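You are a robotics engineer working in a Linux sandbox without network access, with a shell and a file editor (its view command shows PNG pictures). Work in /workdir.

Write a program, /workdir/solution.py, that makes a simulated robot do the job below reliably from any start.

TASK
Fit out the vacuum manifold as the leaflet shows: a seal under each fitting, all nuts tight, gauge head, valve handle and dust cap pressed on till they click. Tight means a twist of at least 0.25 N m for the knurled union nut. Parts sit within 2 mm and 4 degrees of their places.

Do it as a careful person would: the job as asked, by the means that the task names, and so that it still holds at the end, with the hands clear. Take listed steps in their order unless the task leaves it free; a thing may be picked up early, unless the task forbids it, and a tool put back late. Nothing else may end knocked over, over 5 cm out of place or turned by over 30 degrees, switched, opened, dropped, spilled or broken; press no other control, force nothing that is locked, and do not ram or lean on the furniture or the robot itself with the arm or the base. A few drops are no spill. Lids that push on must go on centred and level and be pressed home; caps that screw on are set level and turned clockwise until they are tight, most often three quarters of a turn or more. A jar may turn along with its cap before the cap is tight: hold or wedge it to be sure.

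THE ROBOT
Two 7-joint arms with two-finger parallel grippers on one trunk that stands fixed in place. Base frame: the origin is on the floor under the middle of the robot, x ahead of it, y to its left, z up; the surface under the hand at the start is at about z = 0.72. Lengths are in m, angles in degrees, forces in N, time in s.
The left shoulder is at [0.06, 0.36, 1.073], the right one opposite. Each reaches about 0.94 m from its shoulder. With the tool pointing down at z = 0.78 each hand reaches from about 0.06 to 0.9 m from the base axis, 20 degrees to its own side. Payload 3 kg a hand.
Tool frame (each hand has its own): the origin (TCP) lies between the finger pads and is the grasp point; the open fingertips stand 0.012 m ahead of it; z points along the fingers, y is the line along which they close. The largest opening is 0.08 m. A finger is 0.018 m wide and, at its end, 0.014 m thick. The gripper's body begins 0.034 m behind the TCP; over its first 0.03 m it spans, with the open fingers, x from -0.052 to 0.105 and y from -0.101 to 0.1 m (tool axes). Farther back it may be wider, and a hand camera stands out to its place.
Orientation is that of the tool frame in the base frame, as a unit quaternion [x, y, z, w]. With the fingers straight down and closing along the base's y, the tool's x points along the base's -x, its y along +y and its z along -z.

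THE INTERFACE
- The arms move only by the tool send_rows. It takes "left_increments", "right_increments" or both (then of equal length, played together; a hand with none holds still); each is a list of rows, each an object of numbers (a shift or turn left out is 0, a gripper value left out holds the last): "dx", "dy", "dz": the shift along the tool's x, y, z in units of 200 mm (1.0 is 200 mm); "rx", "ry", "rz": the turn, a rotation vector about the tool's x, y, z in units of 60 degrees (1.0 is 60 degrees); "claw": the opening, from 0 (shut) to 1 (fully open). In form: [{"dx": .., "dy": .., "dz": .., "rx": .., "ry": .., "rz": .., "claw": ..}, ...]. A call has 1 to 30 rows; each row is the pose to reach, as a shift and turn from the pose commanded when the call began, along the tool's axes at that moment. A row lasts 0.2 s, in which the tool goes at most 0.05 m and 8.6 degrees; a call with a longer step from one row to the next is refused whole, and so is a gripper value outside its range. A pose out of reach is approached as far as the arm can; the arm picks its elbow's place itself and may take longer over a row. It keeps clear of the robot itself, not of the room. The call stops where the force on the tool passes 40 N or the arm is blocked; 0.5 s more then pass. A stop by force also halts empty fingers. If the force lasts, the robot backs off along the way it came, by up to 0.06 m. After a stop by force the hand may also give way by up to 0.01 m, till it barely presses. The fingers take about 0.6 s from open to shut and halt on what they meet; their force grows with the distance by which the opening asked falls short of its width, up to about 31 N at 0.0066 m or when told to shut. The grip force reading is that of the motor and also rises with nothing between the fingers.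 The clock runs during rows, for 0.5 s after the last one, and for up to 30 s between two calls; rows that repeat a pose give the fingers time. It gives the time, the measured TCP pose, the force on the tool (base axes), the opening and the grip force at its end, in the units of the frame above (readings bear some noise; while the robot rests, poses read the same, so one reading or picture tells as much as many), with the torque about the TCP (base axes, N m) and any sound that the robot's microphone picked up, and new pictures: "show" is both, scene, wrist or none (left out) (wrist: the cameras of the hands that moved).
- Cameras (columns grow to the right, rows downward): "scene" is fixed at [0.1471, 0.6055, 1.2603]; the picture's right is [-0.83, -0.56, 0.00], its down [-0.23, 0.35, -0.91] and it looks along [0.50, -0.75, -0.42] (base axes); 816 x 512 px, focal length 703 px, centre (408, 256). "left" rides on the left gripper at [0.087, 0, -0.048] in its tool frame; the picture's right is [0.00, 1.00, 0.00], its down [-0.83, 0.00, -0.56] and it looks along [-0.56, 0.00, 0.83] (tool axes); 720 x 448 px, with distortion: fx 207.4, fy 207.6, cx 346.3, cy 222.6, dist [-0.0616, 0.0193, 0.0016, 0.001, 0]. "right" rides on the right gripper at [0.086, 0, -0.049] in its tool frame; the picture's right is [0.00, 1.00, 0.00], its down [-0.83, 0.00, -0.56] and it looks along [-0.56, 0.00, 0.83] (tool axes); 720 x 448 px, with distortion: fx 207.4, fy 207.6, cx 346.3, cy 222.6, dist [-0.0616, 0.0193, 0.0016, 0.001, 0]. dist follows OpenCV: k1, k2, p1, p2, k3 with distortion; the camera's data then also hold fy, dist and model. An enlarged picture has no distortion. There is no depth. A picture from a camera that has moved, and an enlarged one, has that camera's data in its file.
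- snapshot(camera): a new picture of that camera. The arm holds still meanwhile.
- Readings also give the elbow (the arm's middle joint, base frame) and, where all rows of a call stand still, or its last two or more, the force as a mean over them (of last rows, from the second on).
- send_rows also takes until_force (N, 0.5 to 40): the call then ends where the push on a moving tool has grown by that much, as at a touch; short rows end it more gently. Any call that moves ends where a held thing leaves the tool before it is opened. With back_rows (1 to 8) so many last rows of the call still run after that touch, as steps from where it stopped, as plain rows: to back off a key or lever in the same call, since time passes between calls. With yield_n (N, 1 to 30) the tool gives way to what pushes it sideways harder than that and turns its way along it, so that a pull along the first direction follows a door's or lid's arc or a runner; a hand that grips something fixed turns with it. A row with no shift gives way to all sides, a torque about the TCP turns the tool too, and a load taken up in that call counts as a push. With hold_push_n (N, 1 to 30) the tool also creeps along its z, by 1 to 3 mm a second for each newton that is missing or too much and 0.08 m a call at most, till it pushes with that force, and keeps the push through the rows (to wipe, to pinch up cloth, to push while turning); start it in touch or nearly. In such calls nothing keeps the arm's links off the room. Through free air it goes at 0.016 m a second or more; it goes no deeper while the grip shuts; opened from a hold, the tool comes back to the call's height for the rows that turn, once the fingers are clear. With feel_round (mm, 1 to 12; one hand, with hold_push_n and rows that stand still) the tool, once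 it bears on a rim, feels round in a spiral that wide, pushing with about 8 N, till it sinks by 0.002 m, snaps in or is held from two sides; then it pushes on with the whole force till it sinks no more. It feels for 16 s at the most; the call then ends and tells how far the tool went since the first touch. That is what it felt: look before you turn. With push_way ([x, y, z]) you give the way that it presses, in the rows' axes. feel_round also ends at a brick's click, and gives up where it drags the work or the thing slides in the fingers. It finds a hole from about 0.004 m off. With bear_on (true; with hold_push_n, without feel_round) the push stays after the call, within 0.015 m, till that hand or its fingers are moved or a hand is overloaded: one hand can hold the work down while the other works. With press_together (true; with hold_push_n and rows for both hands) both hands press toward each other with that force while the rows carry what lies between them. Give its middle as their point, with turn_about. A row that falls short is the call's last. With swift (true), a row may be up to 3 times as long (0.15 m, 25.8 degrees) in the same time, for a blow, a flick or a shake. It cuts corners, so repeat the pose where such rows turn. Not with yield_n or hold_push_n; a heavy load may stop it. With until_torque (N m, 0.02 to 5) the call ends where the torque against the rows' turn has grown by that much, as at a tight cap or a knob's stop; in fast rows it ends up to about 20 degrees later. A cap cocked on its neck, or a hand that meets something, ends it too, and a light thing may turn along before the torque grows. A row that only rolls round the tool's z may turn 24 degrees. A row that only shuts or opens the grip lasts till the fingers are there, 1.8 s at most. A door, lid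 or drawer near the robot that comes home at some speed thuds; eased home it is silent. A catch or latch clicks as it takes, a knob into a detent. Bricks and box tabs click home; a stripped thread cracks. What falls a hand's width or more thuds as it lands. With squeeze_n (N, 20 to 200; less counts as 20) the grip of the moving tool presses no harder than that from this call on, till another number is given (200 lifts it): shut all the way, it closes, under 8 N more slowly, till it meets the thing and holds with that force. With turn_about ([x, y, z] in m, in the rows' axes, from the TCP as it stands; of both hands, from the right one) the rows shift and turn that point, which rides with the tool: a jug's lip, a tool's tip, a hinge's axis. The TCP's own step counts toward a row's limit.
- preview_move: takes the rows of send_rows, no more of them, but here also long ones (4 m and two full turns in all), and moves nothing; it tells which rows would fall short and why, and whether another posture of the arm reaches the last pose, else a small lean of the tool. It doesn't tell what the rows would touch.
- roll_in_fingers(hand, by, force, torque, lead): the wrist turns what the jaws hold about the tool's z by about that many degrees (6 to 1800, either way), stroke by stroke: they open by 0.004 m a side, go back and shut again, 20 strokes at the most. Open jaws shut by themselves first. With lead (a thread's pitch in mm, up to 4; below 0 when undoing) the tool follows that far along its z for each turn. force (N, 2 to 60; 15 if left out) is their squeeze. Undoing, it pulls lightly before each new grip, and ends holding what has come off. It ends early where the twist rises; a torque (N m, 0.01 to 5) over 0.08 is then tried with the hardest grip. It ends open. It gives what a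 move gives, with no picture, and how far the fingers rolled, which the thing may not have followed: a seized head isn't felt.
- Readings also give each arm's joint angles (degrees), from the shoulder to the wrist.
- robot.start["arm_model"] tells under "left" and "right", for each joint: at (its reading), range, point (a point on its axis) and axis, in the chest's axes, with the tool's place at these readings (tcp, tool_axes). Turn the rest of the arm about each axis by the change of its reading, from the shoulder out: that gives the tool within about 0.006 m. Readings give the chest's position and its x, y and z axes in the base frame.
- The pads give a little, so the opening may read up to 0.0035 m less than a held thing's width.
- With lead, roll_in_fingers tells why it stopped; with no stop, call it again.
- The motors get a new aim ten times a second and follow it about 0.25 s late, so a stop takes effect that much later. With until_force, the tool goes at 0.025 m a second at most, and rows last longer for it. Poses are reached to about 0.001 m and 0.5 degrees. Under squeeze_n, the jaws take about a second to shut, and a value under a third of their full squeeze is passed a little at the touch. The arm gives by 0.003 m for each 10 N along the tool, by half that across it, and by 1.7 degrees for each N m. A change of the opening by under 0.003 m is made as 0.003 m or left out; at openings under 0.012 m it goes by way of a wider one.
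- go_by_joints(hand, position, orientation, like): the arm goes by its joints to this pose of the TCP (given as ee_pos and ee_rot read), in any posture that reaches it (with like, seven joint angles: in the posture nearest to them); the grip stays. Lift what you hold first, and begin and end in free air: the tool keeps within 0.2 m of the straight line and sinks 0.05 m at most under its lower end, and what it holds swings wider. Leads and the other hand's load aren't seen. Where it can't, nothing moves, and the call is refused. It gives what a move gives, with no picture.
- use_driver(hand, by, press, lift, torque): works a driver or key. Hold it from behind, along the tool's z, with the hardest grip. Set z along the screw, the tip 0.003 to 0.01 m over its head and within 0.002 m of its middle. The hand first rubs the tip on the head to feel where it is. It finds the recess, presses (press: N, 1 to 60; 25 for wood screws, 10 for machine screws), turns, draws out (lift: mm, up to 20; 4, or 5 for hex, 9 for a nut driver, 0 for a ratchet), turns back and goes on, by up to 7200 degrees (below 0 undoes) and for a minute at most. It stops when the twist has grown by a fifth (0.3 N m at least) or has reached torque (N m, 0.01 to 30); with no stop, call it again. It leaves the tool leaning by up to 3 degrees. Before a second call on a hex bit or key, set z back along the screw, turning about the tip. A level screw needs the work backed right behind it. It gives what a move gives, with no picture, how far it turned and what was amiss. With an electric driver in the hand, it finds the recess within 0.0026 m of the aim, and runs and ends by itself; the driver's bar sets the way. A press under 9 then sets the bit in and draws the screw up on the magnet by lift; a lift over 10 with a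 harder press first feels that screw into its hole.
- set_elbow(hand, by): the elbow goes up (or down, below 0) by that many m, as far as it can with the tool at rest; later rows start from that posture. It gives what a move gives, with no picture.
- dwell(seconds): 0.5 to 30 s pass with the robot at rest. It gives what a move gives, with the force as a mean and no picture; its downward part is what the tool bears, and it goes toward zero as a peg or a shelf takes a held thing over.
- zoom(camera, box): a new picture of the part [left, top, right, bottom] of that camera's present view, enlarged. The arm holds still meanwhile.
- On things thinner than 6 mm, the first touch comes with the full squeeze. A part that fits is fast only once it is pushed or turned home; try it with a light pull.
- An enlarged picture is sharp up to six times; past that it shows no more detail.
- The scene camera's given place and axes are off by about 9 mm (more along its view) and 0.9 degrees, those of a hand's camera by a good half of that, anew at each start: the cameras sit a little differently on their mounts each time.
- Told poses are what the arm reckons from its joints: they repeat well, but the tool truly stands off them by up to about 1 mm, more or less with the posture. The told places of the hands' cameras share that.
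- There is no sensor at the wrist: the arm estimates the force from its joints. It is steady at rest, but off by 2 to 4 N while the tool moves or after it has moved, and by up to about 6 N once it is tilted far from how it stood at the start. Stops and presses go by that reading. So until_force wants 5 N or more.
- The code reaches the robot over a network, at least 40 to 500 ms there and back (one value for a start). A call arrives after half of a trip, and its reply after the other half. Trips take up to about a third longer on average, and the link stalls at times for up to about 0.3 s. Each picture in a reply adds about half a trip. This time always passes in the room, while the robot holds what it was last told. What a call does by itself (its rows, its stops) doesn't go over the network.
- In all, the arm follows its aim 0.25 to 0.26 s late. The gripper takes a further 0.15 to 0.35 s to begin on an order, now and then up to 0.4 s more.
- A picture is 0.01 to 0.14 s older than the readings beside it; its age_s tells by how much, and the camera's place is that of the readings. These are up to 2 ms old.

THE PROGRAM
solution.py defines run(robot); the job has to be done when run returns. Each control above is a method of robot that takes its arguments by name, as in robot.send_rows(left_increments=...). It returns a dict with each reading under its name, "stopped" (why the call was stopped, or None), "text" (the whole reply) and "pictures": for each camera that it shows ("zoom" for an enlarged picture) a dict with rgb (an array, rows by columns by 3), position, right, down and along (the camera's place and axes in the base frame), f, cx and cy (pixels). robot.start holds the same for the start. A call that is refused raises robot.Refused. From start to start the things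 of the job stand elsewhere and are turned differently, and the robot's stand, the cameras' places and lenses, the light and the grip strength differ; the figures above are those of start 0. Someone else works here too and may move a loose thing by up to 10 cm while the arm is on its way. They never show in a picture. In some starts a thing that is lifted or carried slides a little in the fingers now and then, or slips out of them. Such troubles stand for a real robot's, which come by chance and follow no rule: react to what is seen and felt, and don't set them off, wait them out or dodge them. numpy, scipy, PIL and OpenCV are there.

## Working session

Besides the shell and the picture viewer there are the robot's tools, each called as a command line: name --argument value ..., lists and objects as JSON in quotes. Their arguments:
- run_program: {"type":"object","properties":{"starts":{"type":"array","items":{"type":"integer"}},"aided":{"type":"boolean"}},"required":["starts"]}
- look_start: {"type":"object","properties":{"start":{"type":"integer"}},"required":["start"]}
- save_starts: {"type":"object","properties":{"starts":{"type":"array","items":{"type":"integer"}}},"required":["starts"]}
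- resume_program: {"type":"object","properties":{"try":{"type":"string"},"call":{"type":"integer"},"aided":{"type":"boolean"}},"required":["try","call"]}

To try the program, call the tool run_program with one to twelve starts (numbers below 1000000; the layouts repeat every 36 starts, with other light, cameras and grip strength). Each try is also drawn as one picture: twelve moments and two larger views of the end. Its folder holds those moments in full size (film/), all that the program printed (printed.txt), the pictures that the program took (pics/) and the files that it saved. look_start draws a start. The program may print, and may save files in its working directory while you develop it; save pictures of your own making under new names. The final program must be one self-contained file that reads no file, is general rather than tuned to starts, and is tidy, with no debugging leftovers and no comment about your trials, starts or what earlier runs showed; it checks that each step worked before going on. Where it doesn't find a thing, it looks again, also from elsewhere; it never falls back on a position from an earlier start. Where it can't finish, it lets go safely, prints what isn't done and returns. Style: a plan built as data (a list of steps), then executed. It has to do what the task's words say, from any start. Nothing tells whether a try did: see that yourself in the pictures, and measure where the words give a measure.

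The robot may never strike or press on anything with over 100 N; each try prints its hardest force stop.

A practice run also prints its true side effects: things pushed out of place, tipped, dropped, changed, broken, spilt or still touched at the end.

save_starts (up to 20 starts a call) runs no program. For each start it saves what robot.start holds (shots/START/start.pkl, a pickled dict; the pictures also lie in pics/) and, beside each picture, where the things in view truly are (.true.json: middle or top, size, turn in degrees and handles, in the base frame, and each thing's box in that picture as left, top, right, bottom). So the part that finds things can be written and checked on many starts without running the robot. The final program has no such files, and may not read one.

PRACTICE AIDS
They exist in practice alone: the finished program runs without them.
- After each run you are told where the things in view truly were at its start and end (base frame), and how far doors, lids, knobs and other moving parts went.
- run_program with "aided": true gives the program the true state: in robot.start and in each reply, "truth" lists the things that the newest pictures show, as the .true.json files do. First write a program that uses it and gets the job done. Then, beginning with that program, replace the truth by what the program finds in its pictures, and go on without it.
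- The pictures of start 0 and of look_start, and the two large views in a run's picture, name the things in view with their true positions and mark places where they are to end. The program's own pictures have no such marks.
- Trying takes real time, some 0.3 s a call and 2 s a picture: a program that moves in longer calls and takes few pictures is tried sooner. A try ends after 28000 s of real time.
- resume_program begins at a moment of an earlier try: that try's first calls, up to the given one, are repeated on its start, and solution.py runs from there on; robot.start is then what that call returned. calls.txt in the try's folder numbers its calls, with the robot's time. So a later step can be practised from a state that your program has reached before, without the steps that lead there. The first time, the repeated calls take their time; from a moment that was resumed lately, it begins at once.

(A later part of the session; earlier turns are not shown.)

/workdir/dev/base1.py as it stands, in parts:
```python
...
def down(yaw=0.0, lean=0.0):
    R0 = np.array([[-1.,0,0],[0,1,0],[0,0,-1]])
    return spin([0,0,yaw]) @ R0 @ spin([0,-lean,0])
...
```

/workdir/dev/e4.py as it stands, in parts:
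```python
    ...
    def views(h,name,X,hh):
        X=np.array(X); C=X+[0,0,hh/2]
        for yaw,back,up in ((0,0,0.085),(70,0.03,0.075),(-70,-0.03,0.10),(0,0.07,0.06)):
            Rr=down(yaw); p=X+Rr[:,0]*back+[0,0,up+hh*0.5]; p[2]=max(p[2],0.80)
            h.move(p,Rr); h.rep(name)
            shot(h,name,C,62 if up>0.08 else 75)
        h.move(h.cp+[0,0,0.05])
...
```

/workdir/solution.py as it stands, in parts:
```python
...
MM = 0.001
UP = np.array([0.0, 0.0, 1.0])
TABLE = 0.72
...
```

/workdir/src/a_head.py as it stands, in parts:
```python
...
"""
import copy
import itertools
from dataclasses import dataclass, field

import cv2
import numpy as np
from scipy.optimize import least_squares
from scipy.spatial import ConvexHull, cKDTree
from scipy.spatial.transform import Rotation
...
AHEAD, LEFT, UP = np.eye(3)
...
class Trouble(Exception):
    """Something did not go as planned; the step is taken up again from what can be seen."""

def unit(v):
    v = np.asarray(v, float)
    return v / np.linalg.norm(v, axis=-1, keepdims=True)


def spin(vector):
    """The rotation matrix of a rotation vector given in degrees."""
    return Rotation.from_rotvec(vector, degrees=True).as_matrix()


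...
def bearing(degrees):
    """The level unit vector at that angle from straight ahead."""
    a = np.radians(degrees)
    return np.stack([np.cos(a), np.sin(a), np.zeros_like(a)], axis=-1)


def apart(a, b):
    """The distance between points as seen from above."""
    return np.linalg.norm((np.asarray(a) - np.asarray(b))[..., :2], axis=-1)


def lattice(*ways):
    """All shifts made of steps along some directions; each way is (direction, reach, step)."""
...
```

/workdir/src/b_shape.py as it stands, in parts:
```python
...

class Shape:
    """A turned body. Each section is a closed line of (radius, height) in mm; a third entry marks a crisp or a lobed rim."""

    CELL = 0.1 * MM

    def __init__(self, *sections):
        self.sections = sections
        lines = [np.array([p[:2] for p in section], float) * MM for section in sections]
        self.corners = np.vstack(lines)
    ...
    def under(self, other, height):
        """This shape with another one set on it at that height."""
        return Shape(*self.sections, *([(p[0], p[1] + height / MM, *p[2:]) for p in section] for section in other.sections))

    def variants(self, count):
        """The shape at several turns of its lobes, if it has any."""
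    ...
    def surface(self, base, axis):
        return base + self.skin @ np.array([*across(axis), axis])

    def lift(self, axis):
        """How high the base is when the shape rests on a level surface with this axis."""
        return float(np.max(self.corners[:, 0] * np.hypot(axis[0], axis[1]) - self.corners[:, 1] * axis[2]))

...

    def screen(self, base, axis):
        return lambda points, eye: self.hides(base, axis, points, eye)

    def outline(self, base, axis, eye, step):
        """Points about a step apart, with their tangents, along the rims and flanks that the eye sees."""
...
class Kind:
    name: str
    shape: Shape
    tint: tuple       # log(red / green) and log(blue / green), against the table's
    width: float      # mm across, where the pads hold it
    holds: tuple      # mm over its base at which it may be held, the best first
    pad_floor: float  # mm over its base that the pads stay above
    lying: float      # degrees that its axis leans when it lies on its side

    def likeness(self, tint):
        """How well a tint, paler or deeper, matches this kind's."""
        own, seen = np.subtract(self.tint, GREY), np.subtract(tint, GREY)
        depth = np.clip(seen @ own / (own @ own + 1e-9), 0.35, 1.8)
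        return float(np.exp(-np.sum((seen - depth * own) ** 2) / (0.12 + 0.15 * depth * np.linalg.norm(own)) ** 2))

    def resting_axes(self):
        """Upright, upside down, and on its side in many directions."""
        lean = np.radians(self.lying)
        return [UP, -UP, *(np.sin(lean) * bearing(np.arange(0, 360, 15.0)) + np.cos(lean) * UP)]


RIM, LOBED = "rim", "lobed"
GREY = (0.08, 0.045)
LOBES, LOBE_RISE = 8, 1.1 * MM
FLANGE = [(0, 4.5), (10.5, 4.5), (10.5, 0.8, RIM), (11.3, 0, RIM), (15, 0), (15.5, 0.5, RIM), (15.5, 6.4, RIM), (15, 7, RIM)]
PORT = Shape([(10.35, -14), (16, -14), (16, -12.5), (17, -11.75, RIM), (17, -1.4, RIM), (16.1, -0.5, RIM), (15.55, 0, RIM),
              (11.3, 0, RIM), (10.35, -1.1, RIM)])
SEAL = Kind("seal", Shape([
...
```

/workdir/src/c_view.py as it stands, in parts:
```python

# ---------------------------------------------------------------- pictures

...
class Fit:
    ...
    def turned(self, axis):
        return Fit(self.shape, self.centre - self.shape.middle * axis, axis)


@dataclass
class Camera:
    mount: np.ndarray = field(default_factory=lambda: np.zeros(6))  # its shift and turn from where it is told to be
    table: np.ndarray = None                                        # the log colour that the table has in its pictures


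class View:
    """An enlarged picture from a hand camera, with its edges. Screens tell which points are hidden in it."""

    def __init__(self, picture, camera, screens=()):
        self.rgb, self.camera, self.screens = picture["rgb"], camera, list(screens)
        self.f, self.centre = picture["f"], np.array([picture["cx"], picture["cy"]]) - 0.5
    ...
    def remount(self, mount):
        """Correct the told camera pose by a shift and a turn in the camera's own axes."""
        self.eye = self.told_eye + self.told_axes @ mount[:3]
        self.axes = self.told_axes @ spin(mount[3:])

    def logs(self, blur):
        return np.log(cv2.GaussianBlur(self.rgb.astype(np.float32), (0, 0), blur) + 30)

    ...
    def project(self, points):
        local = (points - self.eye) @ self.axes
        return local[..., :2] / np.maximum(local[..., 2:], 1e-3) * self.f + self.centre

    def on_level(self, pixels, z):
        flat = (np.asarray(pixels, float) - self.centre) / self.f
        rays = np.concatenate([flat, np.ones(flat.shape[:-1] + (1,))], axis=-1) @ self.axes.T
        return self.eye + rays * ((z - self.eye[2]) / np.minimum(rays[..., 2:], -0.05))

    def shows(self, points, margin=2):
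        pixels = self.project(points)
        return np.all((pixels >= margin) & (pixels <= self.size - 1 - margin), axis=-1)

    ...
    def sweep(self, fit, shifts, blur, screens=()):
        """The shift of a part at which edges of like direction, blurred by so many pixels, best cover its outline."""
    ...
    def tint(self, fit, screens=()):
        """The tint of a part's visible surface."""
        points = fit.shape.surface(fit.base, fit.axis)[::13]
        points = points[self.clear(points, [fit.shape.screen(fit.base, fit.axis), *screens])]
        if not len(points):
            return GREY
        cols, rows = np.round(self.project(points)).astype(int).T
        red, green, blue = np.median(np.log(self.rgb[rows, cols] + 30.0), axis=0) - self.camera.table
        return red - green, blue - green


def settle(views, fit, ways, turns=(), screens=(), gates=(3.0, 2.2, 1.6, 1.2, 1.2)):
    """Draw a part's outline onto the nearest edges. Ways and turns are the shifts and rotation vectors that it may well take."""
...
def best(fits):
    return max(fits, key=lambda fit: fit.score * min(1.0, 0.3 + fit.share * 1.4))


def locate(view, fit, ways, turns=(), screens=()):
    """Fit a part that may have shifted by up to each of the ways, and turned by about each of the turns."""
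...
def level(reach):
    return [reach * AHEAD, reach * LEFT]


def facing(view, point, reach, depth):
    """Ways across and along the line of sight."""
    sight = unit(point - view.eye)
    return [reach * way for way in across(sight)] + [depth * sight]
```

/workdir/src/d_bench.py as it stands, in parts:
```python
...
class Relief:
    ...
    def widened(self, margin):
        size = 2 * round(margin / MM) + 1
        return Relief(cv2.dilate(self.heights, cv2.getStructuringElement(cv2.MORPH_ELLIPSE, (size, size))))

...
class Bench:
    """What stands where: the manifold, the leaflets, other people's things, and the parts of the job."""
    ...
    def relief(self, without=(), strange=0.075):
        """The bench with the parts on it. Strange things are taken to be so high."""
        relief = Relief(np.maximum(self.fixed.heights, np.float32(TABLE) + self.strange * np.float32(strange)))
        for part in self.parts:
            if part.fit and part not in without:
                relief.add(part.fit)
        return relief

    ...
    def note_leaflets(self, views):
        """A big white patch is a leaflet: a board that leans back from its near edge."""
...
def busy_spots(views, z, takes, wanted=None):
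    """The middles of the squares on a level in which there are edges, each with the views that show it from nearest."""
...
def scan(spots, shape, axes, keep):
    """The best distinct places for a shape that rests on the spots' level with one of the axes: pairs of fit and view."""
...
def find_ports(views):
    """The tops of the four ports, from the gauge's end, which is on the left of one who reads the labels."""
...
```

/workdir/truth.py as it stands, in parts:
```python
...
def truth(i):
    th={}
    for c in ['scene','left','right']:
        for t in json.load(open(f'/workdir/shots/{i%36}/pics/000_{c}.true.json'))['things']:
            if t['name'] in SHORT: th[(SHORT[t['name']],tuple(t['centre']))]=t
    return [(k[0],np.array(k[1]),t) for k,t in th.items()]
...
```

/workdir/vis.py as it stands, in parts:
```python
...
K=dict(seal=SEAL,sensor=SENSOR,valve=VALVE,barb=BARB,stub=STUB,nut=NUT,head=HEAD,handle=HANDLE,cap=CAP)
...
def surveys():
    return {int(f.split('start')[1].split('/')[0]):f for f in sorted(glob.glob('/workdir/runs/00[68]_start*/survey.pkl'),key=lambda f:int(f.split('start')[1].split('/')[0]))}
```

View /workdir/v/a.png

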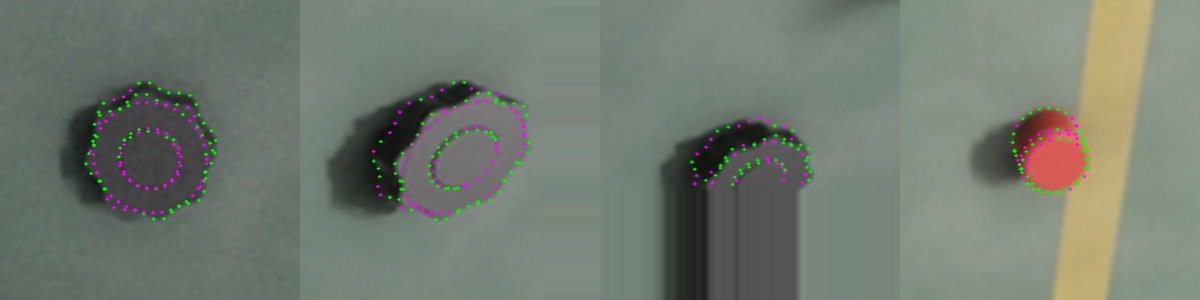

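```bash
cd /workdir; cat > t11.py <<'EOF'
from vis import *
from truth import truth
M=pickle.load(open('mounts.pkl','rb')); S=surveys(); ims=[]
for i,name in ((30,'handle'),(31,'cap')):
    D=pickle.load(open(S[i],'rb')); T=truth(i); cams={s:Camera(M[i,s]) for s in ('left','right')}
    V=[View(z,cams[s]) for s,z,r in D]
    for c in cams.values(): c.table=np.median(np.vstack([v.logs(1)[::4,::4].reshape(-1,3) for v in V if v.camera is c]),axis=0)
    c=[c for n,c,_ in T if n==name][0]; k=K[name]; print(i,name,c)
    P=find_ports([v for v in V if v.camera is cams['right']]); b=Bench(P); b.log=[]; b.note_leaflets(V)
    known=b.relief(strange=0).widened(3*MM)
    def unexplained(view, points):
        rays = [view.on_level(view.edges, TABLE + height * MM) for height in range(0, 140, 6)]
        return ~np.any([known.at(ray) > ray[:, 2] + MM for ray in rays], axis=0)
    spots=busy_spots(V,TABLE,2,unexplained)
    print(len(spots),[m for m,v in spots if apart(m,c)<0.04], known.at(c))
    for f,v in scan(spots,k.shape,[UP],10): print(f.base,round(f.score,2),round(f.share,2))
EOF
python3 t11.py
```

```text
30 handle [0.798 0.085 0.727]
433 [array([0.792, 0.072, 0.72 ]), array([0.792, 0.072, 0.72 ]), array([0.792, 0.12 , 0.72 ]), array([0.792, 0.12 , 0.72 ])] 0.72
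[0.528 0.166 0.72 ] 0.74 1.0
[ 0.69  -0.038  0.72 ] 0.7 1.0
[ 0.826  -0.3284  0.72  ] 0.69 1.0
[0.72 0.22 0.72] 0.67 1.0
[0.716 0.132 0.72 ] 0.64 1.0
[ 0.8283 -0.3342  0.72  ] 0.64 1.0
[ 0.792 -0.192  0.72 ] 0.61 1.0
[ 0.792 -0.288  0.72 ] 0.6 1.0
[ 0.7942 -0.1004  0.72  ] 0.6 1.0
[0.642 0.038 0.72 ] 0.59 1.0
31 cap [0.859 0.207 0.73 ]
470 [array([0.84 , 0.216, 0.72 ]), array([0.888, 0.216, 0.72 ])] 0.72
[0.548 0.14  0.72 ] 0.96 1.0
[0.684 0.078 0.72 ] 0.95 1.0
[ 0.865  -0.1149  0.72  ] 0.93 1.0
[0.8327 0.1224 0.72  ] 0.93 1.0
[ 0.638 -0.206  0.72 ] 0.84 1.0
[ 0.662 -0.548  0.72 ] 0.78 1.0
[ 0.5872 -0.312   0.72  ] 0.77 1.0
[ 0.7943 -0.0607  0.72  ] 0.76 1.0
[ 0.512 -0.206  0.72 ] 0.76 1.0
[ 0.7965 -0.2843  0.72  ] 0.76 1.0
```

```bash
cd /workdir; cp -r src src_old; python3 - <<'EOF'
import re
p='src/a_head.py'; s=open(p).read()
s=s.replace("import copy\nimport itertools\nfrom dataclasses import dataclass, field\n","import copy\nimport functools\nimport itertools\nfrom collections import Counter\nfrom dataclasses import dataclass, field\n")
s=s.replace("from scipy.optimize import least_squares\n","from scipy.ndimage import maximum_filter1d\nfrom scipy.optimize import least_squares\n")
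open(p,'w').write(s)

p='src/b_shape.py'; s=open(p).read()
s=s.replace('''    tint: tuple       # log(red / green) and log(blue / green), against the table's
    width: float      # mm across, where the pads hold it
    holds: tuple      # mm over its base at which it may be held, the best first
    pad_floor: float  # mm over its base that the pads stay above
    lying: float      # degrees that its axis leans when it lies on its side
''','''    seat: float          # mm from the port's top up to its base, once it is set on
    tint: tuple = GREY   # log(red / green) and log(blue / green), against the table's
    width: float = 19    # mm across, where the pads hold it
    holds: tuple = ()    # mm over its base at which it may be held, the best first
    lying: float = 90    # degrees that its axis leans when it lies on its side
    sinks: float = 0     # mm that it goes down when it is made fast
''')
s=s.replace('''RIM, LOBED = "rim", "lobed"
GREY = (0.08, 0.045)
LOBES, LOBE_RISE = 8, 1.1 * MM
''','')
s=s.replace('''class Shape:''','''RIM, LOBED = "rim", "lobed"
LOBES, LOBE_RISE = 8, 1.1 * MM
GREY = (0.08, 0.045)


class Shape:''')
i=s.index('PORT = Shape(')
s=s[:i]+'''PORT = Kind("port", Shape([
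    (10.35, -14), (16, -14), (16, -12.5), (17, -11.75, RIM), (17, -1.4, RIM), (16.1, -0.5, RIM), (15.55, 0, RIM), (11.3, 0, RIM),
    (10.35, -1.1, RIM)]), seat=0)
SEAL = Kind("seal", Shape([
    (7.95, 0.5), (8.4, 0), (9.25, 0), (10.05, 1, RIM), (10.05, 4), (13.35, 4), (15.05, 6, RIM), (13.35, 8, RIM), (10.05, 8, RIM),
    (10.05, 11, RIM), (9.25, 12, RIM), (8.4, 12), (7.95, 11.5, RIM)]), seat=-4, width=30, holds=(6,))
SENSOR = Kind("sensor tube", Shape(FLANGE + [
    (9.5, 7, RIM), (9.5, 39, RIM), (8.5, 40, RIM), (6, 40.5, RIM), (6, 53, RIM), (5, 54, RIM), (0, 54)]),
    seat=4, holds=(27, 21, 33), lying=79.6)
VALVE = Kind("vent valve", Shape(FLANGE + [
    (9.5, 7, RIM), (9.5, 31, RIM), (8.5, 32, RIM), (4, 32.4, RIM), (4, 47, RIM), (3, 48, RIM), (0, 48)]),
    seat=4, tint=(0.25, -0.4), holds=(23, 19, 27), lying=74.2)
BARB = Kind("hose barb", Shape(FLANGE + [
    (9.5, 7, RIM), (9.5, 23, RIM), (8.5, 24, RIM), (6.9, 24.3, RIM), (5.9, 30), (6.9, 30.3, RIM), (5.9, 36), (6.9, 36.3, RIM),
    (5.9, 42), (6.9, 42.3, RIM), (5.9, 48), (6.9, 48.3, RIM), (5.8, 54, RIM), (4.25, 54, RIM), (4.25, 44), (0, 44)]),
    seat=4, tint=(0.5, -0.21), holds=(19, 17), lying=78.5)
STUB = Kind("blanking stub", Shape(FLANGE + [
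    (8.5, 7, RIM), (8.5, 16), (9.3, 16), (9.3, 33.5), (8.4, 33.5, RIM), (7.85, 34, RIM), (0, 34)]),
    seat=4, tint=(-0.25, 0.45), holds=(24, 20, 29), lying=77)
NUT = Kind("union nut", Shape([
    (18.5, 0, RIM), (21.4, 0), (22, 0.6, RIM), (22, 2), (22.7, 2), (22.7, 20.5), (22, 20.5), (22, 21.75, RIM), (20.95, 22.8, RIM),
    (11.1, 22.8, RIM), (10.15, 21.85, RIM), (10.15, 19.6, RIM), (18.5, 19)]), seat=-2.7, width=45.5, holds=(12, 16, 19), sinks=5.3)
HEAD = Kind("gauge head", Shape([
    (0, 13), (6.3, 13), (6.3, 0, RIM), (18.6, 0), (19, 0.35, RIM), (19, 13.1, RIM), (18.6, 14), (19, 14.75, RIM), (19, 38.6, RIM),
    (18, 39.8, RIM), (17.55, 40.5), (17.55, 42.15, RIM), (16.05, 43.7, RIM), (3.05, 44, RIM), (2.45, 44.8, RIM), (0, 44.8)]),
    seat=46.5, tint=(-0.19, -0.16), width=38, holds=(26, 20, 34), sinks=2)
HANDLE = Kind("valve handle", Shape([
    (0, 11), (4.2, 11), (4.2, 0, RIM), (9, 0, RIM), (9, 3), (15.5, 3, LOBED), (15.5, 5), (15.5, 7), (15.5, 9), (15.5, 11), (15.5, 13),
    (15.5, 13.5, LOBED), (15.4, 14, RIM), (8.5, 14, RIM), (8, 15, RIM), (0, 15)]), seat=42.5, width=35, holds=(8.5, 11), sinks=2)
CAP = Kind("dust cap", Shape([
    (0, 16), (7, 16), (7, 0, RIM), (9.7, 0), (10.3, 0.65, RIM), (10.3, 16, RIM), (10, 17), (10.3, 18), (10.3, 18.75, RIM),
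    (9.05, 20, RIM), (0, 20)]), seat=43.5, tint=(0.72, 0.02), width=20.6, holds=(11, 15), sinks=2)
STOCK = 4 * [SEAL, NUT] + [SENSOR, VALVE, BARB, STUB, HEAD, HANDLE, CAP]
'''
open(p,'w').write(s)

p='src/c_view.py'; s=open(p).read()
s=s.replace('''        return Fit(self.shape, self.centre - self.shape.middle * axis, axis)
''','''        return Fit(self.shape, self.centre - self.shape.middle * axis, axis)

    def carried(self, origin, axes):
        """This fit, given in a frame with that origin and those axes, in the base frame."""
        return Fit(self.shape, origin + axes @ self.base, axes @ self.axis, self.score, self.share)

    def within(self, origin, axes):
        """This fit in a frame with that origin and those axes."""
        return self.carried(-origin @ axes, axes.T)

    @property
    def screen(self):
        return functools.partial(self.shape.hides, self.base, self.axis)
''')
s=s.replace("[fit.shape.screen(fit.base, fit.axis), *screens]","[fit.screen, *screens]")
open(p,'w').write(s)
p='src/b_shape.py'; s=open(p).read()
s=s.replace('''    def screen(self, base, axis):
        return lambda points, eye: self.hides(base, axis, points, eye)

''','')
open(p,'w').write(s)
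EOF
cat > src/d_bench.py <<'EOF'

# ---------------------------------------------------------------- the bench

PITCH = 78 * MM
PORT_TOP = TABLE + 76 * MM
SPOT = 48 * MM


@dataclass(eq=False)
class Part:
    kind: Kind
    fit: Fit = None     # where it is; None while it is lost or in a hand
    fast: bool = False  # screwed tight or clicked home


class Relief:
    """Heights over the bench, on a grid of millimetres."""

    ORIGIN = np.array([0.15, -0.95])
    SIZE = (1050, 1550)

    def __init__(self, heights=None, fits=()):
        self.heights = np.full(self.SIZE, TABLE, np.float32) if heights is None else heights.astype(np.float32)
        for fit in fits:
            points = fit.shape.surface(fit.base, fit.axis)
            np.maximum.at(self.heights, self.cells(points), points[:, 2].astype(np.float32))

    @classmethod
    def grid(cls, every=1):
        xs, ys = (cls.ORIGIN[k] + np.arange(0, cls.SIZE[k], every) * MM for k in (0, 1))
        return np.stack(np.broadcast_arrays(xs[:, None], ys, TABLE), axis=-1).astype(np.float32)

    def cells(self, points):
        return tuple(np.clip((points[..., k] - self.ORIGIN[k]) / MM + 0.5, 0, self.SIZE[k] - 1).astype(int) for k in (0, 1))

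    def at(self, points):
        return self.heights[self.cells(points)]

    def gap(self, points):
        """The least height of the points over the relief."""
        return float(np.min(points[:, 2] - self.at(points)))

    def widened(self, margin):
        size = 2 * round(margin / MM) + 1
        return Relief(cv2.dilate(self.heights, cv2.getStructuringElement(cv2.MORPH_ELLIPSE, (size, size))))

    def screen(self, points, eye):
        ray = unit(eye - points)
        steps = points[:, None] + ray[:, None] * np.linspace(4 * MM, 0.15, 60)[:, None]
        return np.any((self.at(steps) > steps[..., 2] + 2 * MM) & (steps[..., 2] < eye[2]), axis=1)


class Bench:
    """What stands where: the manifold, the leaflets, other people's things, and the parts of the job."""

    def __init__(self, ports, views):
        self.ports = ports
        self.along = unit(ports[0] - ports[-1])
        self.front = np.cross(UP, self.along)
        self.stacks = [[Part(PORT, Fit(PORT.shape, port, UP), True)] for port in ports]
        self.parts = [Part(kind) for kind in STOCK]
        self.fixed = self.manifold()
        self.strange = np.zeros(Relief.SIZE, bool)
        self.mistaken = []
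        self.note_leaflets(views)

    def manifold(self):
        offset = Relief.grid() - self.ports.mean(axis=0).astype(np.float32)
        along, front = np.abs(offset @ self.along) / MM, offset @ self.front / MM

        def tube(radius, length):
            return (33 + np.sqrt(np.maximum(radius ** 2 - front ** 2, 0))) * (np.abs(front) <= radius) * (along <= length)

        plate = 6.0 * (along <= 161) * (front <= 52) * (front >= -39)
        bolts = 11 * (np.abs(along - 150) <= 6) * ((np.abs(front - 42) <= 6) | (np.abs(front + 29) <= 6))
        saddles = 33 * (np.abs(along - 78) <= 10) * (np.abs(front) <= 28)
        return TABLE + np.max([plate, bolts, saddles, tube(20, 155), tube(24, 156) * (along >= 147)], axis=0) * MM

    def relief(self, without=(), strange=0.075, more=()):
        """The bench with the parts on it. Strange things are taken to be so high."""
        parts = [stack[0] for stack in self.stacks] + self.parts
        fits = [part.fit for part in parts if part.fit and part not in without]
        return Relief(np.maximum(self.fixed, TABLE + self.strange * strange), [*fits, *more])

    def missing(self):
        return [part for part in self.parts if not part.fit]

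    def loose(self):
        return [part for part in self.parts if part.fit and not any(part in stack for stack in self.stacks)]

    def fitted(self, kind, port):
        return next((part for part in self.stacks[port] if part.kind is kind), None)

    def seat(self, kind, port, fast=False):
        return Fit(kind.shape, self.ports[port] + (kind.seat - fast * kind.sinks) * MM * UP, UP)

    def pile(self, port):
        """A port with all that is on it, as one shape."""
        shape = PORT.shape
        for part in self.stacks[port][1:]:
            shape = shape.under(part.kind.shape, part.fit.base[2] - PORT_TOP)
        return Fit(shape, self.ports[port], UP)

    def note_leaflets(self, views):
        """A big white patch is a leaflet: a board that leans back from its near edge."""
        grid = Relief.grid(3)
        white, seen = np.zeros((2, *grid.shape[:2]))
        for view in views:
            above = view.logs(1.0) - view.camera.table
            mask = cv2.morphologyEx((above.min(axis=2) > 0.3).astype(np.uint8), cv2.MORPH_CLOSE, np.ones((7, 7), np.uint8))
            white += cv2.remap(mask, view.project(grid).astype(np.float32), None, cv2.INTER_NEAREST) * view.shows(grid)
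            seen += view.shows(grid)
        behind = (grid - self.ports[0]) @ self.front < -0.05
        mask = cv2.morphologyEx(((white > 0.6 * seen) & behind).astype(np.uint8), cv2.MORPH_OPEN, np.ones((3, 3), np.uint8))
        count, labels, stats, _ = cv2.connectedComponentsWithStats(cv2.dilate(mask, np.ones((5, 5), np.uint8)))
        for label in range(1, count):
            if stats[label, cv2.CC_STAT_AREA] * (3 * MM) ** 2 > 0.005:
                self.add_board(grid[(labels == label) & (mask > 0)].astype(float))

    def add_board(self, patch):
        hull = patch[ConvexHull(patch[:, :2]).vertices]
        runs = np.roll(hull, -1, axis=0) - hull
        backs = np.cross(UP, unit(runs))
        k = np.argmax(np.linalg.norm(runs, axis=1) * (backs @ self.front < -0.94))
        foot = patch[(patch - hull[k]) @ backs[k] < 0.02]
        reach = (foot - hull[k]) @ unit(runs[k])
        offset = Relief.grid() - hull[k].astype(np.float32)
        along, back = offset @ unit(runs[k]), offset @ backs[k] + 3 * MM
        inside = (along > reach.min() - 4 * MM) & (along < reach.max() + 4 * MM) & (back > 0) & (back < 0.2)
        self.fixed = np.maximum(self.fixed, TABLE + inside * np.minimum(2.1 * back + 3 * MM, 0.27))

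    def note_strangers(self, views):
        """Mark what has crisp edges in the pictures, is no painted line, and is none of the known things or their shadows."""
        grid = Relief.grid(2)
        odd, yellow, seen = np.zeros((3, *grid.shape[:2]))
        for view in views:
            crisp = (np.linalg.norm(view.grain, axis=2) > 0.7).astype(np.uint8)
            crisp = cv2.morphologyEx(crisp, cv2.MORPH_CLOSE, np.ones((13, 13), np.uint8))
            _, labels, stats, _ = cv2.connectedComponentsWithStats(1 - crisp, connectivity=4)
            filled = (labels == 0) | (stats[labels, cv2.CC_STAT_AREA] * view.pixel(view.on_level(view.size / 2, TABLE)) ** 2 < 0.008)
            red, _, blue = (view.logs(1.0) - view.camera.table).transpose(2, 0, 1)
            pixels, shown = view.project(grid).astype(np.float32), view.shows(grid)
            odd += cv2.remap(filled.astype(np.uint8), pixels, None, cv2.INTER_NEAREST) * shown
            yellow += cv2.remap((red - blue > 0.25).astype(np.uint8), pixels, None, cv2.INTER_NEAREST) * shown
            seen += shown
        paint = cv2.morphologyEx((yellow > 0.3 * seen).astype(np.uint8), cv2.MORPH_CLOSE, np.ones((31, 1), np.uint8))
        paint = cv2.dilate(cv2.morphologyEx(paint, cv2.MORPH_OPEN, np.ones((101, 1), np.uint8)), np.ones((7, 7), np.uint8))
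        relief = self.relief(strange=0).widened(14 * MM)
        mask = (odd > 0.6 * seen) & (relief.heights[::2, ::2] < TABLE + MM) & (paint == 0)
        for view in views:
            mask[mask] = ~(view.shows(grid[mask]) & relief.screen(grid[mask], view.eye))
        mask = cv2.morphologyEx(mask.astype(np.uint8), cv2.MORPH_OPEN, np.ones((6, 6), np.uint8))
        self.strange = cv2.resize(mask, Relief.SIZE[::-1], interpolation=cv2.INTER_NEAREST) > 0


def busy_spots(views, z, takes, wanted=None):
    """The middles of the squares on a level in which there are edges, each with the views that show it from nearest."""
    spots = {}
    for view in views:
        points = view.on_level(view.edges, z + 8 * MM)
        counts = view.weights if wanted is None else view.weights * wanted(view)
        squares, which = np.unique(np.floor(points[:, :2] / SPOT).astype(int), axis=0, return_inverse=True)
        for square, count in zip(squares, np.bincount(which.ravel(), counts)):
            middle = np.append((square + 0.5) * SPOT, z)
            if count * view.pixel(middle) > 12 * MM and view.shows(middle):
                whole = view.shows(middle, SPOT / view.pixel(middle))
                spots.setdefault(tuple(square), []).append((apart(view.eye, middle) - whole, middle, view))
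    return [(middle, view) for shown in spots.values() for _, middle, view in sorted(shown, key=lambda s: s[0])[:takes]]


def scan(spots, shape, axes, keep, taken=None):
    """The best distinct free places for a shape that rests on the spots' level with one of the axes: pairs of fit and view."""
    found = []
    for (middle, view), axis in itertools.product(spots, axes):
        step = max(2.6 * view.pixel(middle), 2 * MM)
        shifts = lattice((AHEAD, SPOT / 2 + MM, step), (LEFT, SPOT / 2 + MM, step))
        if taken:
            shifts = shifts[taken.at(middle + shifts) < middle[2] + 8 * MM]
        base = middle + UP * (shape.lift(axis) + shape.lowest) - shape.middle * axis * [1, 1, 0]
        blur = round(step / view.pixel(middle) / 1.3 * 2) / 2
        if len(shifts):
            found.append((best(view.sweep(Fit(variant, base, axis), shifts, blur) for variant in shape.variants(3)), view))
    chosen = []
    for fit, view in sorted(found, key=lambda pair: -pair[0].score * pair[0].share):
        twin = any(apart(fit.centre, other.centre) < 6 * MM and fit.axis @ other.axis > 0.95 for other, _ in chosen)
        if len(chosen) < keep and not twin:
            chosen.append((fit, view))
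    return chosen


def find_ports(views):
    """The tops of the four ports, from the gauge's end, which is on the left of one who reads the labels."""
    fits = [settle([view], fit, level(3 * MM)) for fit, view in scan(busy_spots(views, PORT_TOP, 1), PORT.shape, [UP], 20)]
    rows = []
    for first, last in itertools.permutations(fits, 2):
        if first.base[1] > last.base[1] and abs(apart(first.base, last.base) - 3 * PITCH) < 0.015:
            row = np.linspace(first.base, last.base, 4)
            scores = [max((fit.score for fit in fits if apart(fit.base, port) < 8 * MM), default=0) for port in row]
            rows.append((sum(scores), row))
    score, row = max(rows, key=lambda pair: pair[0], default=(0, None))
    return row if score > 0.9 else None


def calibrate(views, ports):
    """Find how the views' camera sits on its hand from where it shows the ports. Gives the ports' true places too."""
    def row(x):
        heading = np.degrees(np.arctan2(*(ports[0] - ports[-1])[1::-1])) + x[8]
        return ports.mean(axis=0) + [*x[6:8], 0] + np.outer([1.5, 0.5, -0.5, -1.5], PITCH * bearing(heading))

    def errors(x):
        misses = [x[:6] / [6 * MM, 6 * MM, 6 * MM, 0.5, 0.5, 0.5] / 2]
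        for view, port, pixel, size in sightings:
            view.remount(x[:6])
            misses.append((view.project(row(x)[port]) - pixel) * size / (0.2 * MM))
        return np.concatenate(misses)

    x = np.append(views[0].camera.mount, np.zeros(3))
    for reach, depth in ((22 * MM, 12 * MM), (4 * MM, 2 * MM)):
        sightings = []
        for view, (port, top) in itertools.product(views, enumerate(row(x))):
            view.remount(x[:6])
            if view.shows(top, 12 * MM / view.pixel(top)):
                fit = locate(view, Fit(PORT.shape, top, UP), facing(view, top, reach, depth))
                if fit.score > 0.3:
                    sightings.append((view, port, view.project(fit.base), view.pixel(top)))
        if len({view for view, *_ in sightings}) < 3:
            raise Trouble("too few pictures show the ports")
        x = least_squares(errors, x, loss="soft_l1", x_scale=[MM, MM, MM, 1, 1, 1, MM, MM, 1]).x
    if np.median(np.abs(errors(x))) > 3:
        raise Trouble("the pictures of the ports do not agree")
    views[0].camera.mount = x[:6]
    return row(x)


def identify(bench, views, upright):
    """Give each of the missing parts the best free place at which the pictures show a thing of its kind."""
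    relief = bench.relief(strange=0)
    screens, known = [relief.screen], relief.widened(3 * MM)

    def unexplained(view):
        rays = [view.on_level(view.edges, TABLE + height * MM) for height in range(0, 140, 6)]
        return ~np.any([known.at(ray) > ray[:, 2] + MM for ray in rays], axis=0)

    spots = busy_spots(views, TABLE, 2, unexplained)
    sightings = []
    for kind in dict.fromkeys(part.kind for part in bench.missing()):
        for fit, view in scan(spots, kind.shape, [UP] if upright else kind.resting_axes(), 10 + 2 * STOCK.count(kind), known):
            turns = [] if abs(fit.axis[2]) > 0.9 else [8 * UP]
            fit = locate(view, fit, level(3 * MM), turns, screens)
            if fit.score > 0.2 and fit.share > 0.3:
                fit = settle([other for other in views if other.shows(fit.centre)], fit, level(2 * MM), turns, screens, (2.0, 1.5, 1.5))
                sightings.append((fit.score * kind.likeness(view.tint(fit, screens)), kind, fit))
    for score, kind, fit in sorted(sightings, key=lambda s: -s[0]):
        waiting = [part for part in bench.missing() if part.kind is kind]
        free = all(apart(fit.centre, other.fit.centre) > 0.7 * (fit.shape.radius + other.fit.shape.radius) for other in bench.loose())
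        mistaken = any(fit.shape.sections is wrong.shape.sections and apart(fit.centre, wrong.centre) < 5 * MM
                       and fit.axis @ wrong.axis > 0.9 for wrong in bench.mistaken)
        if waiting and free and not mistaken and score > 0.27:
            waiting[0].fit = fit
EOF
cat > src/e_arm.py <<'EOF'


# ---------------------------------------------------------------- the arms

# Boxes round the hand in its own frame, in mm: x from and to, y from and to, z from and to.
PALM = [(-21, 21, -103, 103, -44, -34), (-27, 27, -103, 103, -75, -44)]
BODY = [(-32, 32, -103, 103, -105, -75), (-53, -25, -22, 22, -84, -44), (90, 103, -16, 16, -56, -49), (77, 110, -16, 16, -83, -56),
        (55, 80, -8, 8, -90, -66), (30, 55, -8, 8, -100, -78), (-43, 43, -43, 43, -250, -107), (-40, 40, -88, -43, -146, -110),
        (-12, 12, 43, 100, -126, -115)]
WRIST = lattice((AHEAD, 0.048, 0.012), (LEFT, 0.108, 0.012)) - 0.052 * UP
FLANGE_BACK, WRIST_ASIDE, STRETCH = 0.207, 0.088, 0.7194
FULL_OPENING = 0.08
HEADROOM = 15 * MM


def fingers(opening):
    half = opening / MM / 2
    return [(-9, 9, half, half + 14.5, -6, 12), (-9, 9, -half - 14.5, -half, -6, 12),
            (-10.5, 10.5, half, half + 27, -34, -6), (-10.5, 10.5, -half - 27, -half, -34, -6)]


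@functools.lru_cache(maxsize=64)
def hull(opening):
    """Points on those faces of the hand that can look down."""
    faces = []
    for boxes, step in ((fingers(opening), 3), (PALM + BODY, 7)):
        for box in boxes:
            xs, ys, zs = (np.linspace(low, high, int((high - low) / step) + 2) for low, high in zip(box[::2], box[1::2]))
            faces += [np.stack(np.meshgrid(*face), axis=-1).reshape(-1, 3) for face in ((xs, ys, zs[-1:]), (xs[[0, -1]], ys, zs))]
    return np.vstack(faces) * MM


@dataclass
class Pose:
    """A pose of the tool with a level closing line. With no yaw the camera looks ahead; a lean brings the camera down."""
    point: np.ndarray
    yaw: float = 0.0
    lean: float = 0.0

    @functools.cached_property
    def axes(self):
        ahead, cos, sin = bearing(self.yaw), np.cos(np.radians(self.lean)), np.sin(np.radians(self.lean))
        return np.column_stack([-cos * ahead - sin * UP, [-ahead[1], ahead[0], 0], sin * ahead - cos * UP])

    def shifted(self, shift):
        return Pose(self.point + shift, self.yaw, self.lean)

    def raised(self, height):
        return self.shifted(height * UP)

    def line_to(self, goal, step, turn):
        """The poses after this one on the way to the goal, at most a step and a turn apart."""
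        count = max(np.linalg.norm(goal.point - self.point) / step, np.hypot(goal.yaw - self.yaw, goal.lean - self.lean) / turn)
        return [Pose(self.point + t * (goal.point - self.point), self.yaw + t * (goal.yaw - self.yaw),
                     self.lean + t * (goal.lean - self.lean)) for t in np.linspace(0, 1, int(count) + 2)[1:]]


class Arm:
    """One arm with its gripper and camera. It keeps the pose that it aims at, its readings, and what it holds."""

    def __init__(self, robot, side):
        self.robot, self.side, self.sign = robot, side, 1 if side == "left" else -1
        self.shoulder = np.array(robot.start["chest position"]) + [0.06, 0.36 * self.sign, 0]
        self.home = Pose(np.array([0.36, 0.48 * self.sign, TABLE + 0.33]))
        self.camera, self.lens = Camera(), robot.start["pictures"][side]
        self.load = self.held = None
        self.pose = Pose(np.zeros(3))
        self.note(robot.start)
        self.take_stand()
        self.eye = (np.array(self.lens["position"]) - self.point) @ self.axes
        self.eye_axes = self.axes.T @ np.column_stack([self.lens[k] for k in ("right", "down", "along")])

    def note(self, reply):
        self.point = np.array(reply[f"{self.side}_ee_pos"])
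        self.axes = Rotation.from_quat(reply[f"{self.side}_ee_rot"]).as_matrix()
        self.force, self.torque = np.array(reply[f"{self.side}_force"]), np.array(reply[f"{self.side}_torque"])
        self.opening = reply[f"{self.side}_opening"]

    def take_stand(self):
        """Reckon the next rows from where the tool is read to be."""
        yaw = np.degrees(np.arctan2(-self.axes[0, 1], self.axes[1, 1]))
        lean = np.degrees(np.arctan2(-self.axes[2, 0], -self.axes[2, 2]))
        self.pose = Pose(self.point, self.pose.yaw + (yaw - self.pose.yaw + 180) % 360 - 180, lean)
        self.origin = self.point, self.axes

    # What the arm can do

    def wrist(self, pose):
        along = pose.axes[:, 2]
        flange = pose.point - FLANGE_BACK * along
        inward = self.shoulder - flange
        return flange + WRIST_ASIDE * unit(inward - (inward @ along) * along)

    def slack(self, pose):
        """How far the arm is from full stretch."""
        return STRETCH - float(np.linalg.norm(self.wrist(pose) - self.shoulder))

    def heading(self, point):
        return float(np.degrees(np.arctan2(*(point - self.shoulder)[1::-1])))

    def twist(self, pose):
        """How far the last joint is from the middle of its range."""
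        return abs(pose.yaw - self.heading(self.wrist(pose)) + 45 * self.sign)

    def within_reach(self, pose, slack):
        return pose.shifted(min(0.0, self.slack(pose) - slack) * bearing(self.heading(pose.point)))

    def points(self, pose, opening):
        """Points on the underside of hand and wrist."""
        wrist = self.wrist(pose)
        return np.vstack([pose.point + hull(round(opening, 3)) @ pose.axes.T, wrist + WRIST @ spin(self.heading(wrist) * UP).T])

    def reaches(self, *poses):
        """Whether the robot itself finds a way through the poses."""
        legs = zip((self.pose, *poses), poses)
        rows = self.rows([pose for start, goal in legs for pose in start.line_to(goal, 0.2, 60)])
        return "every row is in reach" in self.robot.preview_move(**{f"{self.side}_increments": rows})["text"]

    # Moving

    def rows(self, poses, opening=None):
        point, axes = self.origin
        rows, last = [], np.zeros(3)
        for pose in poses:
            turn = Rotation.from_matrix(axes.T @ pose.axes).as_rotvec(degrees=True)
            last = min((turn, turn - 360 * unit(turn + 1e-12)), key=lambda way: np.linalg.norm(way - last))
            row = dict(zip(("dx", "dy", "dz", "rx", "ry", "rz"), map(float, [*(pose.point - point) @ axes / 0.2, *last / 60])))
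            rows.append(row if opening is None else {**row, "claw": min(1.0, opening / FULL_OPENING)})
        return rows

    def send(self, poses, opening=None, **options):
        """Play the poses as rows. Tells whether they ran to their end."""
        self.heard = ""
        for first in range(0, len(poses), 30):
            chunk = poses[first:first + 30]
            reply = self.robot.send_rows(**{f"{self.side}_increments": self.rows(chunk, opening)}, **options)
            self.note(reply)
            self.heard += "".join(line for line in reply["text"].splitlines() if line.startswith("heard"))
            if reply["stopped"]:
                self.pose = min(chunk, key=lambda pose: np.linalg.norm(pose.point - self.point) + np.linalg.norm(pose.axes - self.axes))
                self.take_stand()
            else:
                self.pose, self.origin = chunk[-1], (chunk[-1].point, chunk[-1].axes)
            if self.load and self.opening < 0.4 * self.load.kind.width * MM:
                part, self.load = self.load, None
                raise Lost(f"the {part.kind.name} slipped out of the {self.side} hand", self.point)
            if reply["stopped"]:
                return False
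        return True

    def follow(self, poses, opening=None):
        """Go through free air."""
        step, rows = 0.03 if self.load else 0.045, [self.pose]
        for pose in poses:
            rows += rows[-1].line_to(pose, step, 8)
        if not self.send(rows[1:], opening):
            raise Trouble(f"the {self.side} arm was stopped on its way")
        if np.linalg.norm(self.point - self.pose.point) > 8 * MM:
            self.take_stand()

    def aim(self, pose, within=0.4 * MM):
        """Go a short way and make up for what the arm falls short."""
        for _ in range(4):
            if np.linalg.norm(self.point - pose.point) < within and np.linalg.norm(self.axes - pose.axes) < 0.012:
                return
            self.take_stand()
            self.follow([pose])
        if np.linalg.norm(self.point - pose.point) > 3 * MM:
            raise Trouble(f"the {self.side} arm does not get to its place")

    def feel(self, pose, force, step=4 * MM):
        """Go slowly toward a pose. Tells whether the tool touched something."""
        return not self.send(self.pose.line_to(pose, step, 2), until_force=force)

    def travel(self, goal, relief, opening=None):
        """Go up, across and down to the goal, no higher than the relief calls for."""
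        width = max(self.opening, opening or 0)
        poses = [self.within_reach(pose, 3 * MM) for pose in (self.pose, *self.pose.line_to(goal, 0.01, 2.6))]
        lifts = []
        for pose in poses:
            points = self.points(pose, width)
            if self.load:
                fit = self.held.carried(pose.point, pose.axes)
                points = np.vstack([points, fit.shape.surface(fit.base, fit.axis)[::7]])
            lifts.append(max(0.0, HEADROOM - relief.gap(points)))
        poses = [pose.raised(lift) for pose, lift in zip(poses, maximum_filter1d(lifts, 9))]
        if lifts[0] > 0:
            self.follow([poses[0]])
        self.follow([*poses[3:-1:3], poses[-1], poses[-1], goal], opening)

    def grip(self):
        self.send([self.pose], 0.0)

    def release(self, opening):
        self.load = None
        self.send([self.pose], opening)

    # Looking

    def screen(self):
        """Tells which points the fingers and the palm hide, as they stand now."""
        boxes = np.array(fingers(self.opening) + PALM) * MM
        lows, highs, point, axes = boxes[:, None, ::2] - MM, boxes[:, None, 1::2] + MM, self.point, self.axes

        def hides(points, eye):
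            start, run = (eye - point) @ axes, (points - eye) @ axes + 1e-12
            ends = (lows - start) / run, (highs - start) / run
            return np.any(np.minimum(*ends).max(axis=2) < np.minimum(np.maximum(*ends).min(axis=2), 1), axis=0)
        return hides

    def look(self, point, span):
        """An enlarged picture round a point that shows about so much from top to bottom."""
        local = ((point - self.point) @ self.axes - self.eye) @ self.eye_axes
        flat = local[:2] / max(local[2], 0.02)
        middle = flat * (1 + self.lens["dist"][0] * min(flat @ flat, 2)) * self.lens["f"] + [self.lens["cx"], self.lens["cy"]]
        size = np.array(self.lens["rgb"].shape[1::-1])
        half = size / 2 * np.clip(self.lens["f"] * span / np.linalg.norm(local) / size[1], 1 / 6, 0.6)
        middle = np.clip(middle, half, size - half)
        reply = self.robot.zoom(camera=self.side, box=[int(round(edge)) for edge in (*(middle - half), *(middle + half))])
        return View(reply["pictures"]["zoom"], self.camera, [self.screen()])
EOF
python3 - <<'EOF'
p='/workdir/src/a_head.py'; s=open(p).read()
s=s.replace('''def unit(v):''','''class Lost(Trouble):
    """A part is no longer where it was known to be."""

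    def __init__(self, text, near):
        super().__init__(text)
        self.near = np.array([*near[:2], TABLE])


def unit(v):''')
open(p,'w').write(s)
import pickle
d=pickle.load(open('/workdir/shots/3/start.pkl','rb')); print(d.keys()); print({k:v for k,v in d['pictures']['left'].items() if k!='rgb'})
EOF
grep -h -i "stopped\|heard" runs/01[0-5]_*/printed.txt | cut -c1-400 | sed 's/.*w 0\.[0-9]* //' | sort | uniq -c | sort -rn | head -20
```

```text
dict_keys(['stopped', 'text', 'time', 'left_ee_pos', 'left_ee_rot', 'left_force', 'left_torque', 'left_opening', 'left_grasp_force', 'left_joint angles', 'left_elbow', 'right_ee_pos', 'right_ee_rot', 'right_force', 'right_torque', 'right_opening', 'right_grasp_force', 'right_joint angles', 'right_elbow', 'chest position', 'chest axes', 'pictures', 'arm_model'])
{'position': array([ 0.4733, -0.018 ,  1.0993]), 'right': array([-1.0e-04,  1.0e+00,  1.5e-03]), 'down': array([ 8.261e-01, -8.000e-04,  5.634e-01]), 'along': array([ 0.5634,  0.0014, -0.8261]), 'f': 207.4, 'cx': 346.3, 'cy': 222.6, 'fy': 207.6, 'dist': array([-0.0616,  0.0193,  0.0016,  0.001 ,  0.    ]), 'model': 'radial', 'age_s': 0.03}
      1 stopped in row 8 (right hand): the force on the tool changed by as much as was asked; the commanded pose now lies on the row's line, as far along as the tool got stopped in row 8 (right hand): the force on the tool changed by as much as was asked; the commanded pose now lie
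      1 stopped in row 8 (right hand): the force on the tool changed by as much as was asked; the commanded pose now lies on the row's line, as far along as the tool got
      1 stopped in row 25 (right hand): the force on the tool changed by as much as was asked; the commanded pose now lies on the row's line, as far along as the tool got stopped in row 25 (right hand): the force on the tool changed by as much as was asked; the commanded pose now
      1 stopped in row 25 (right hand): the force on the tool changed by as much as was asked; the commanded pose now lies on the row's line, as far along as the tool got
      1 heard: snap
      1 fingers rolled: 0.0 | strokes: 0 | stopped: the jaws are shut, and hold nothing
      1 dict_keys(['stopped', 'text', 'time', 'left_ee_pos', 'left_ee_rot', 'left_force', 'left_torque', 'left_opening', 'left_grasp_force', 'left_joint angles', 'left_elbow', 'right_ee_pos', 'right_ee_rot', 'right_force', 'right_torque', 'right_opening', 'right_grasp_force', 'right_joint angles', 'right_elbow', "right joints allow a turn about the tool's z of", 'chest position', 'chest axes', 'stops so f
```

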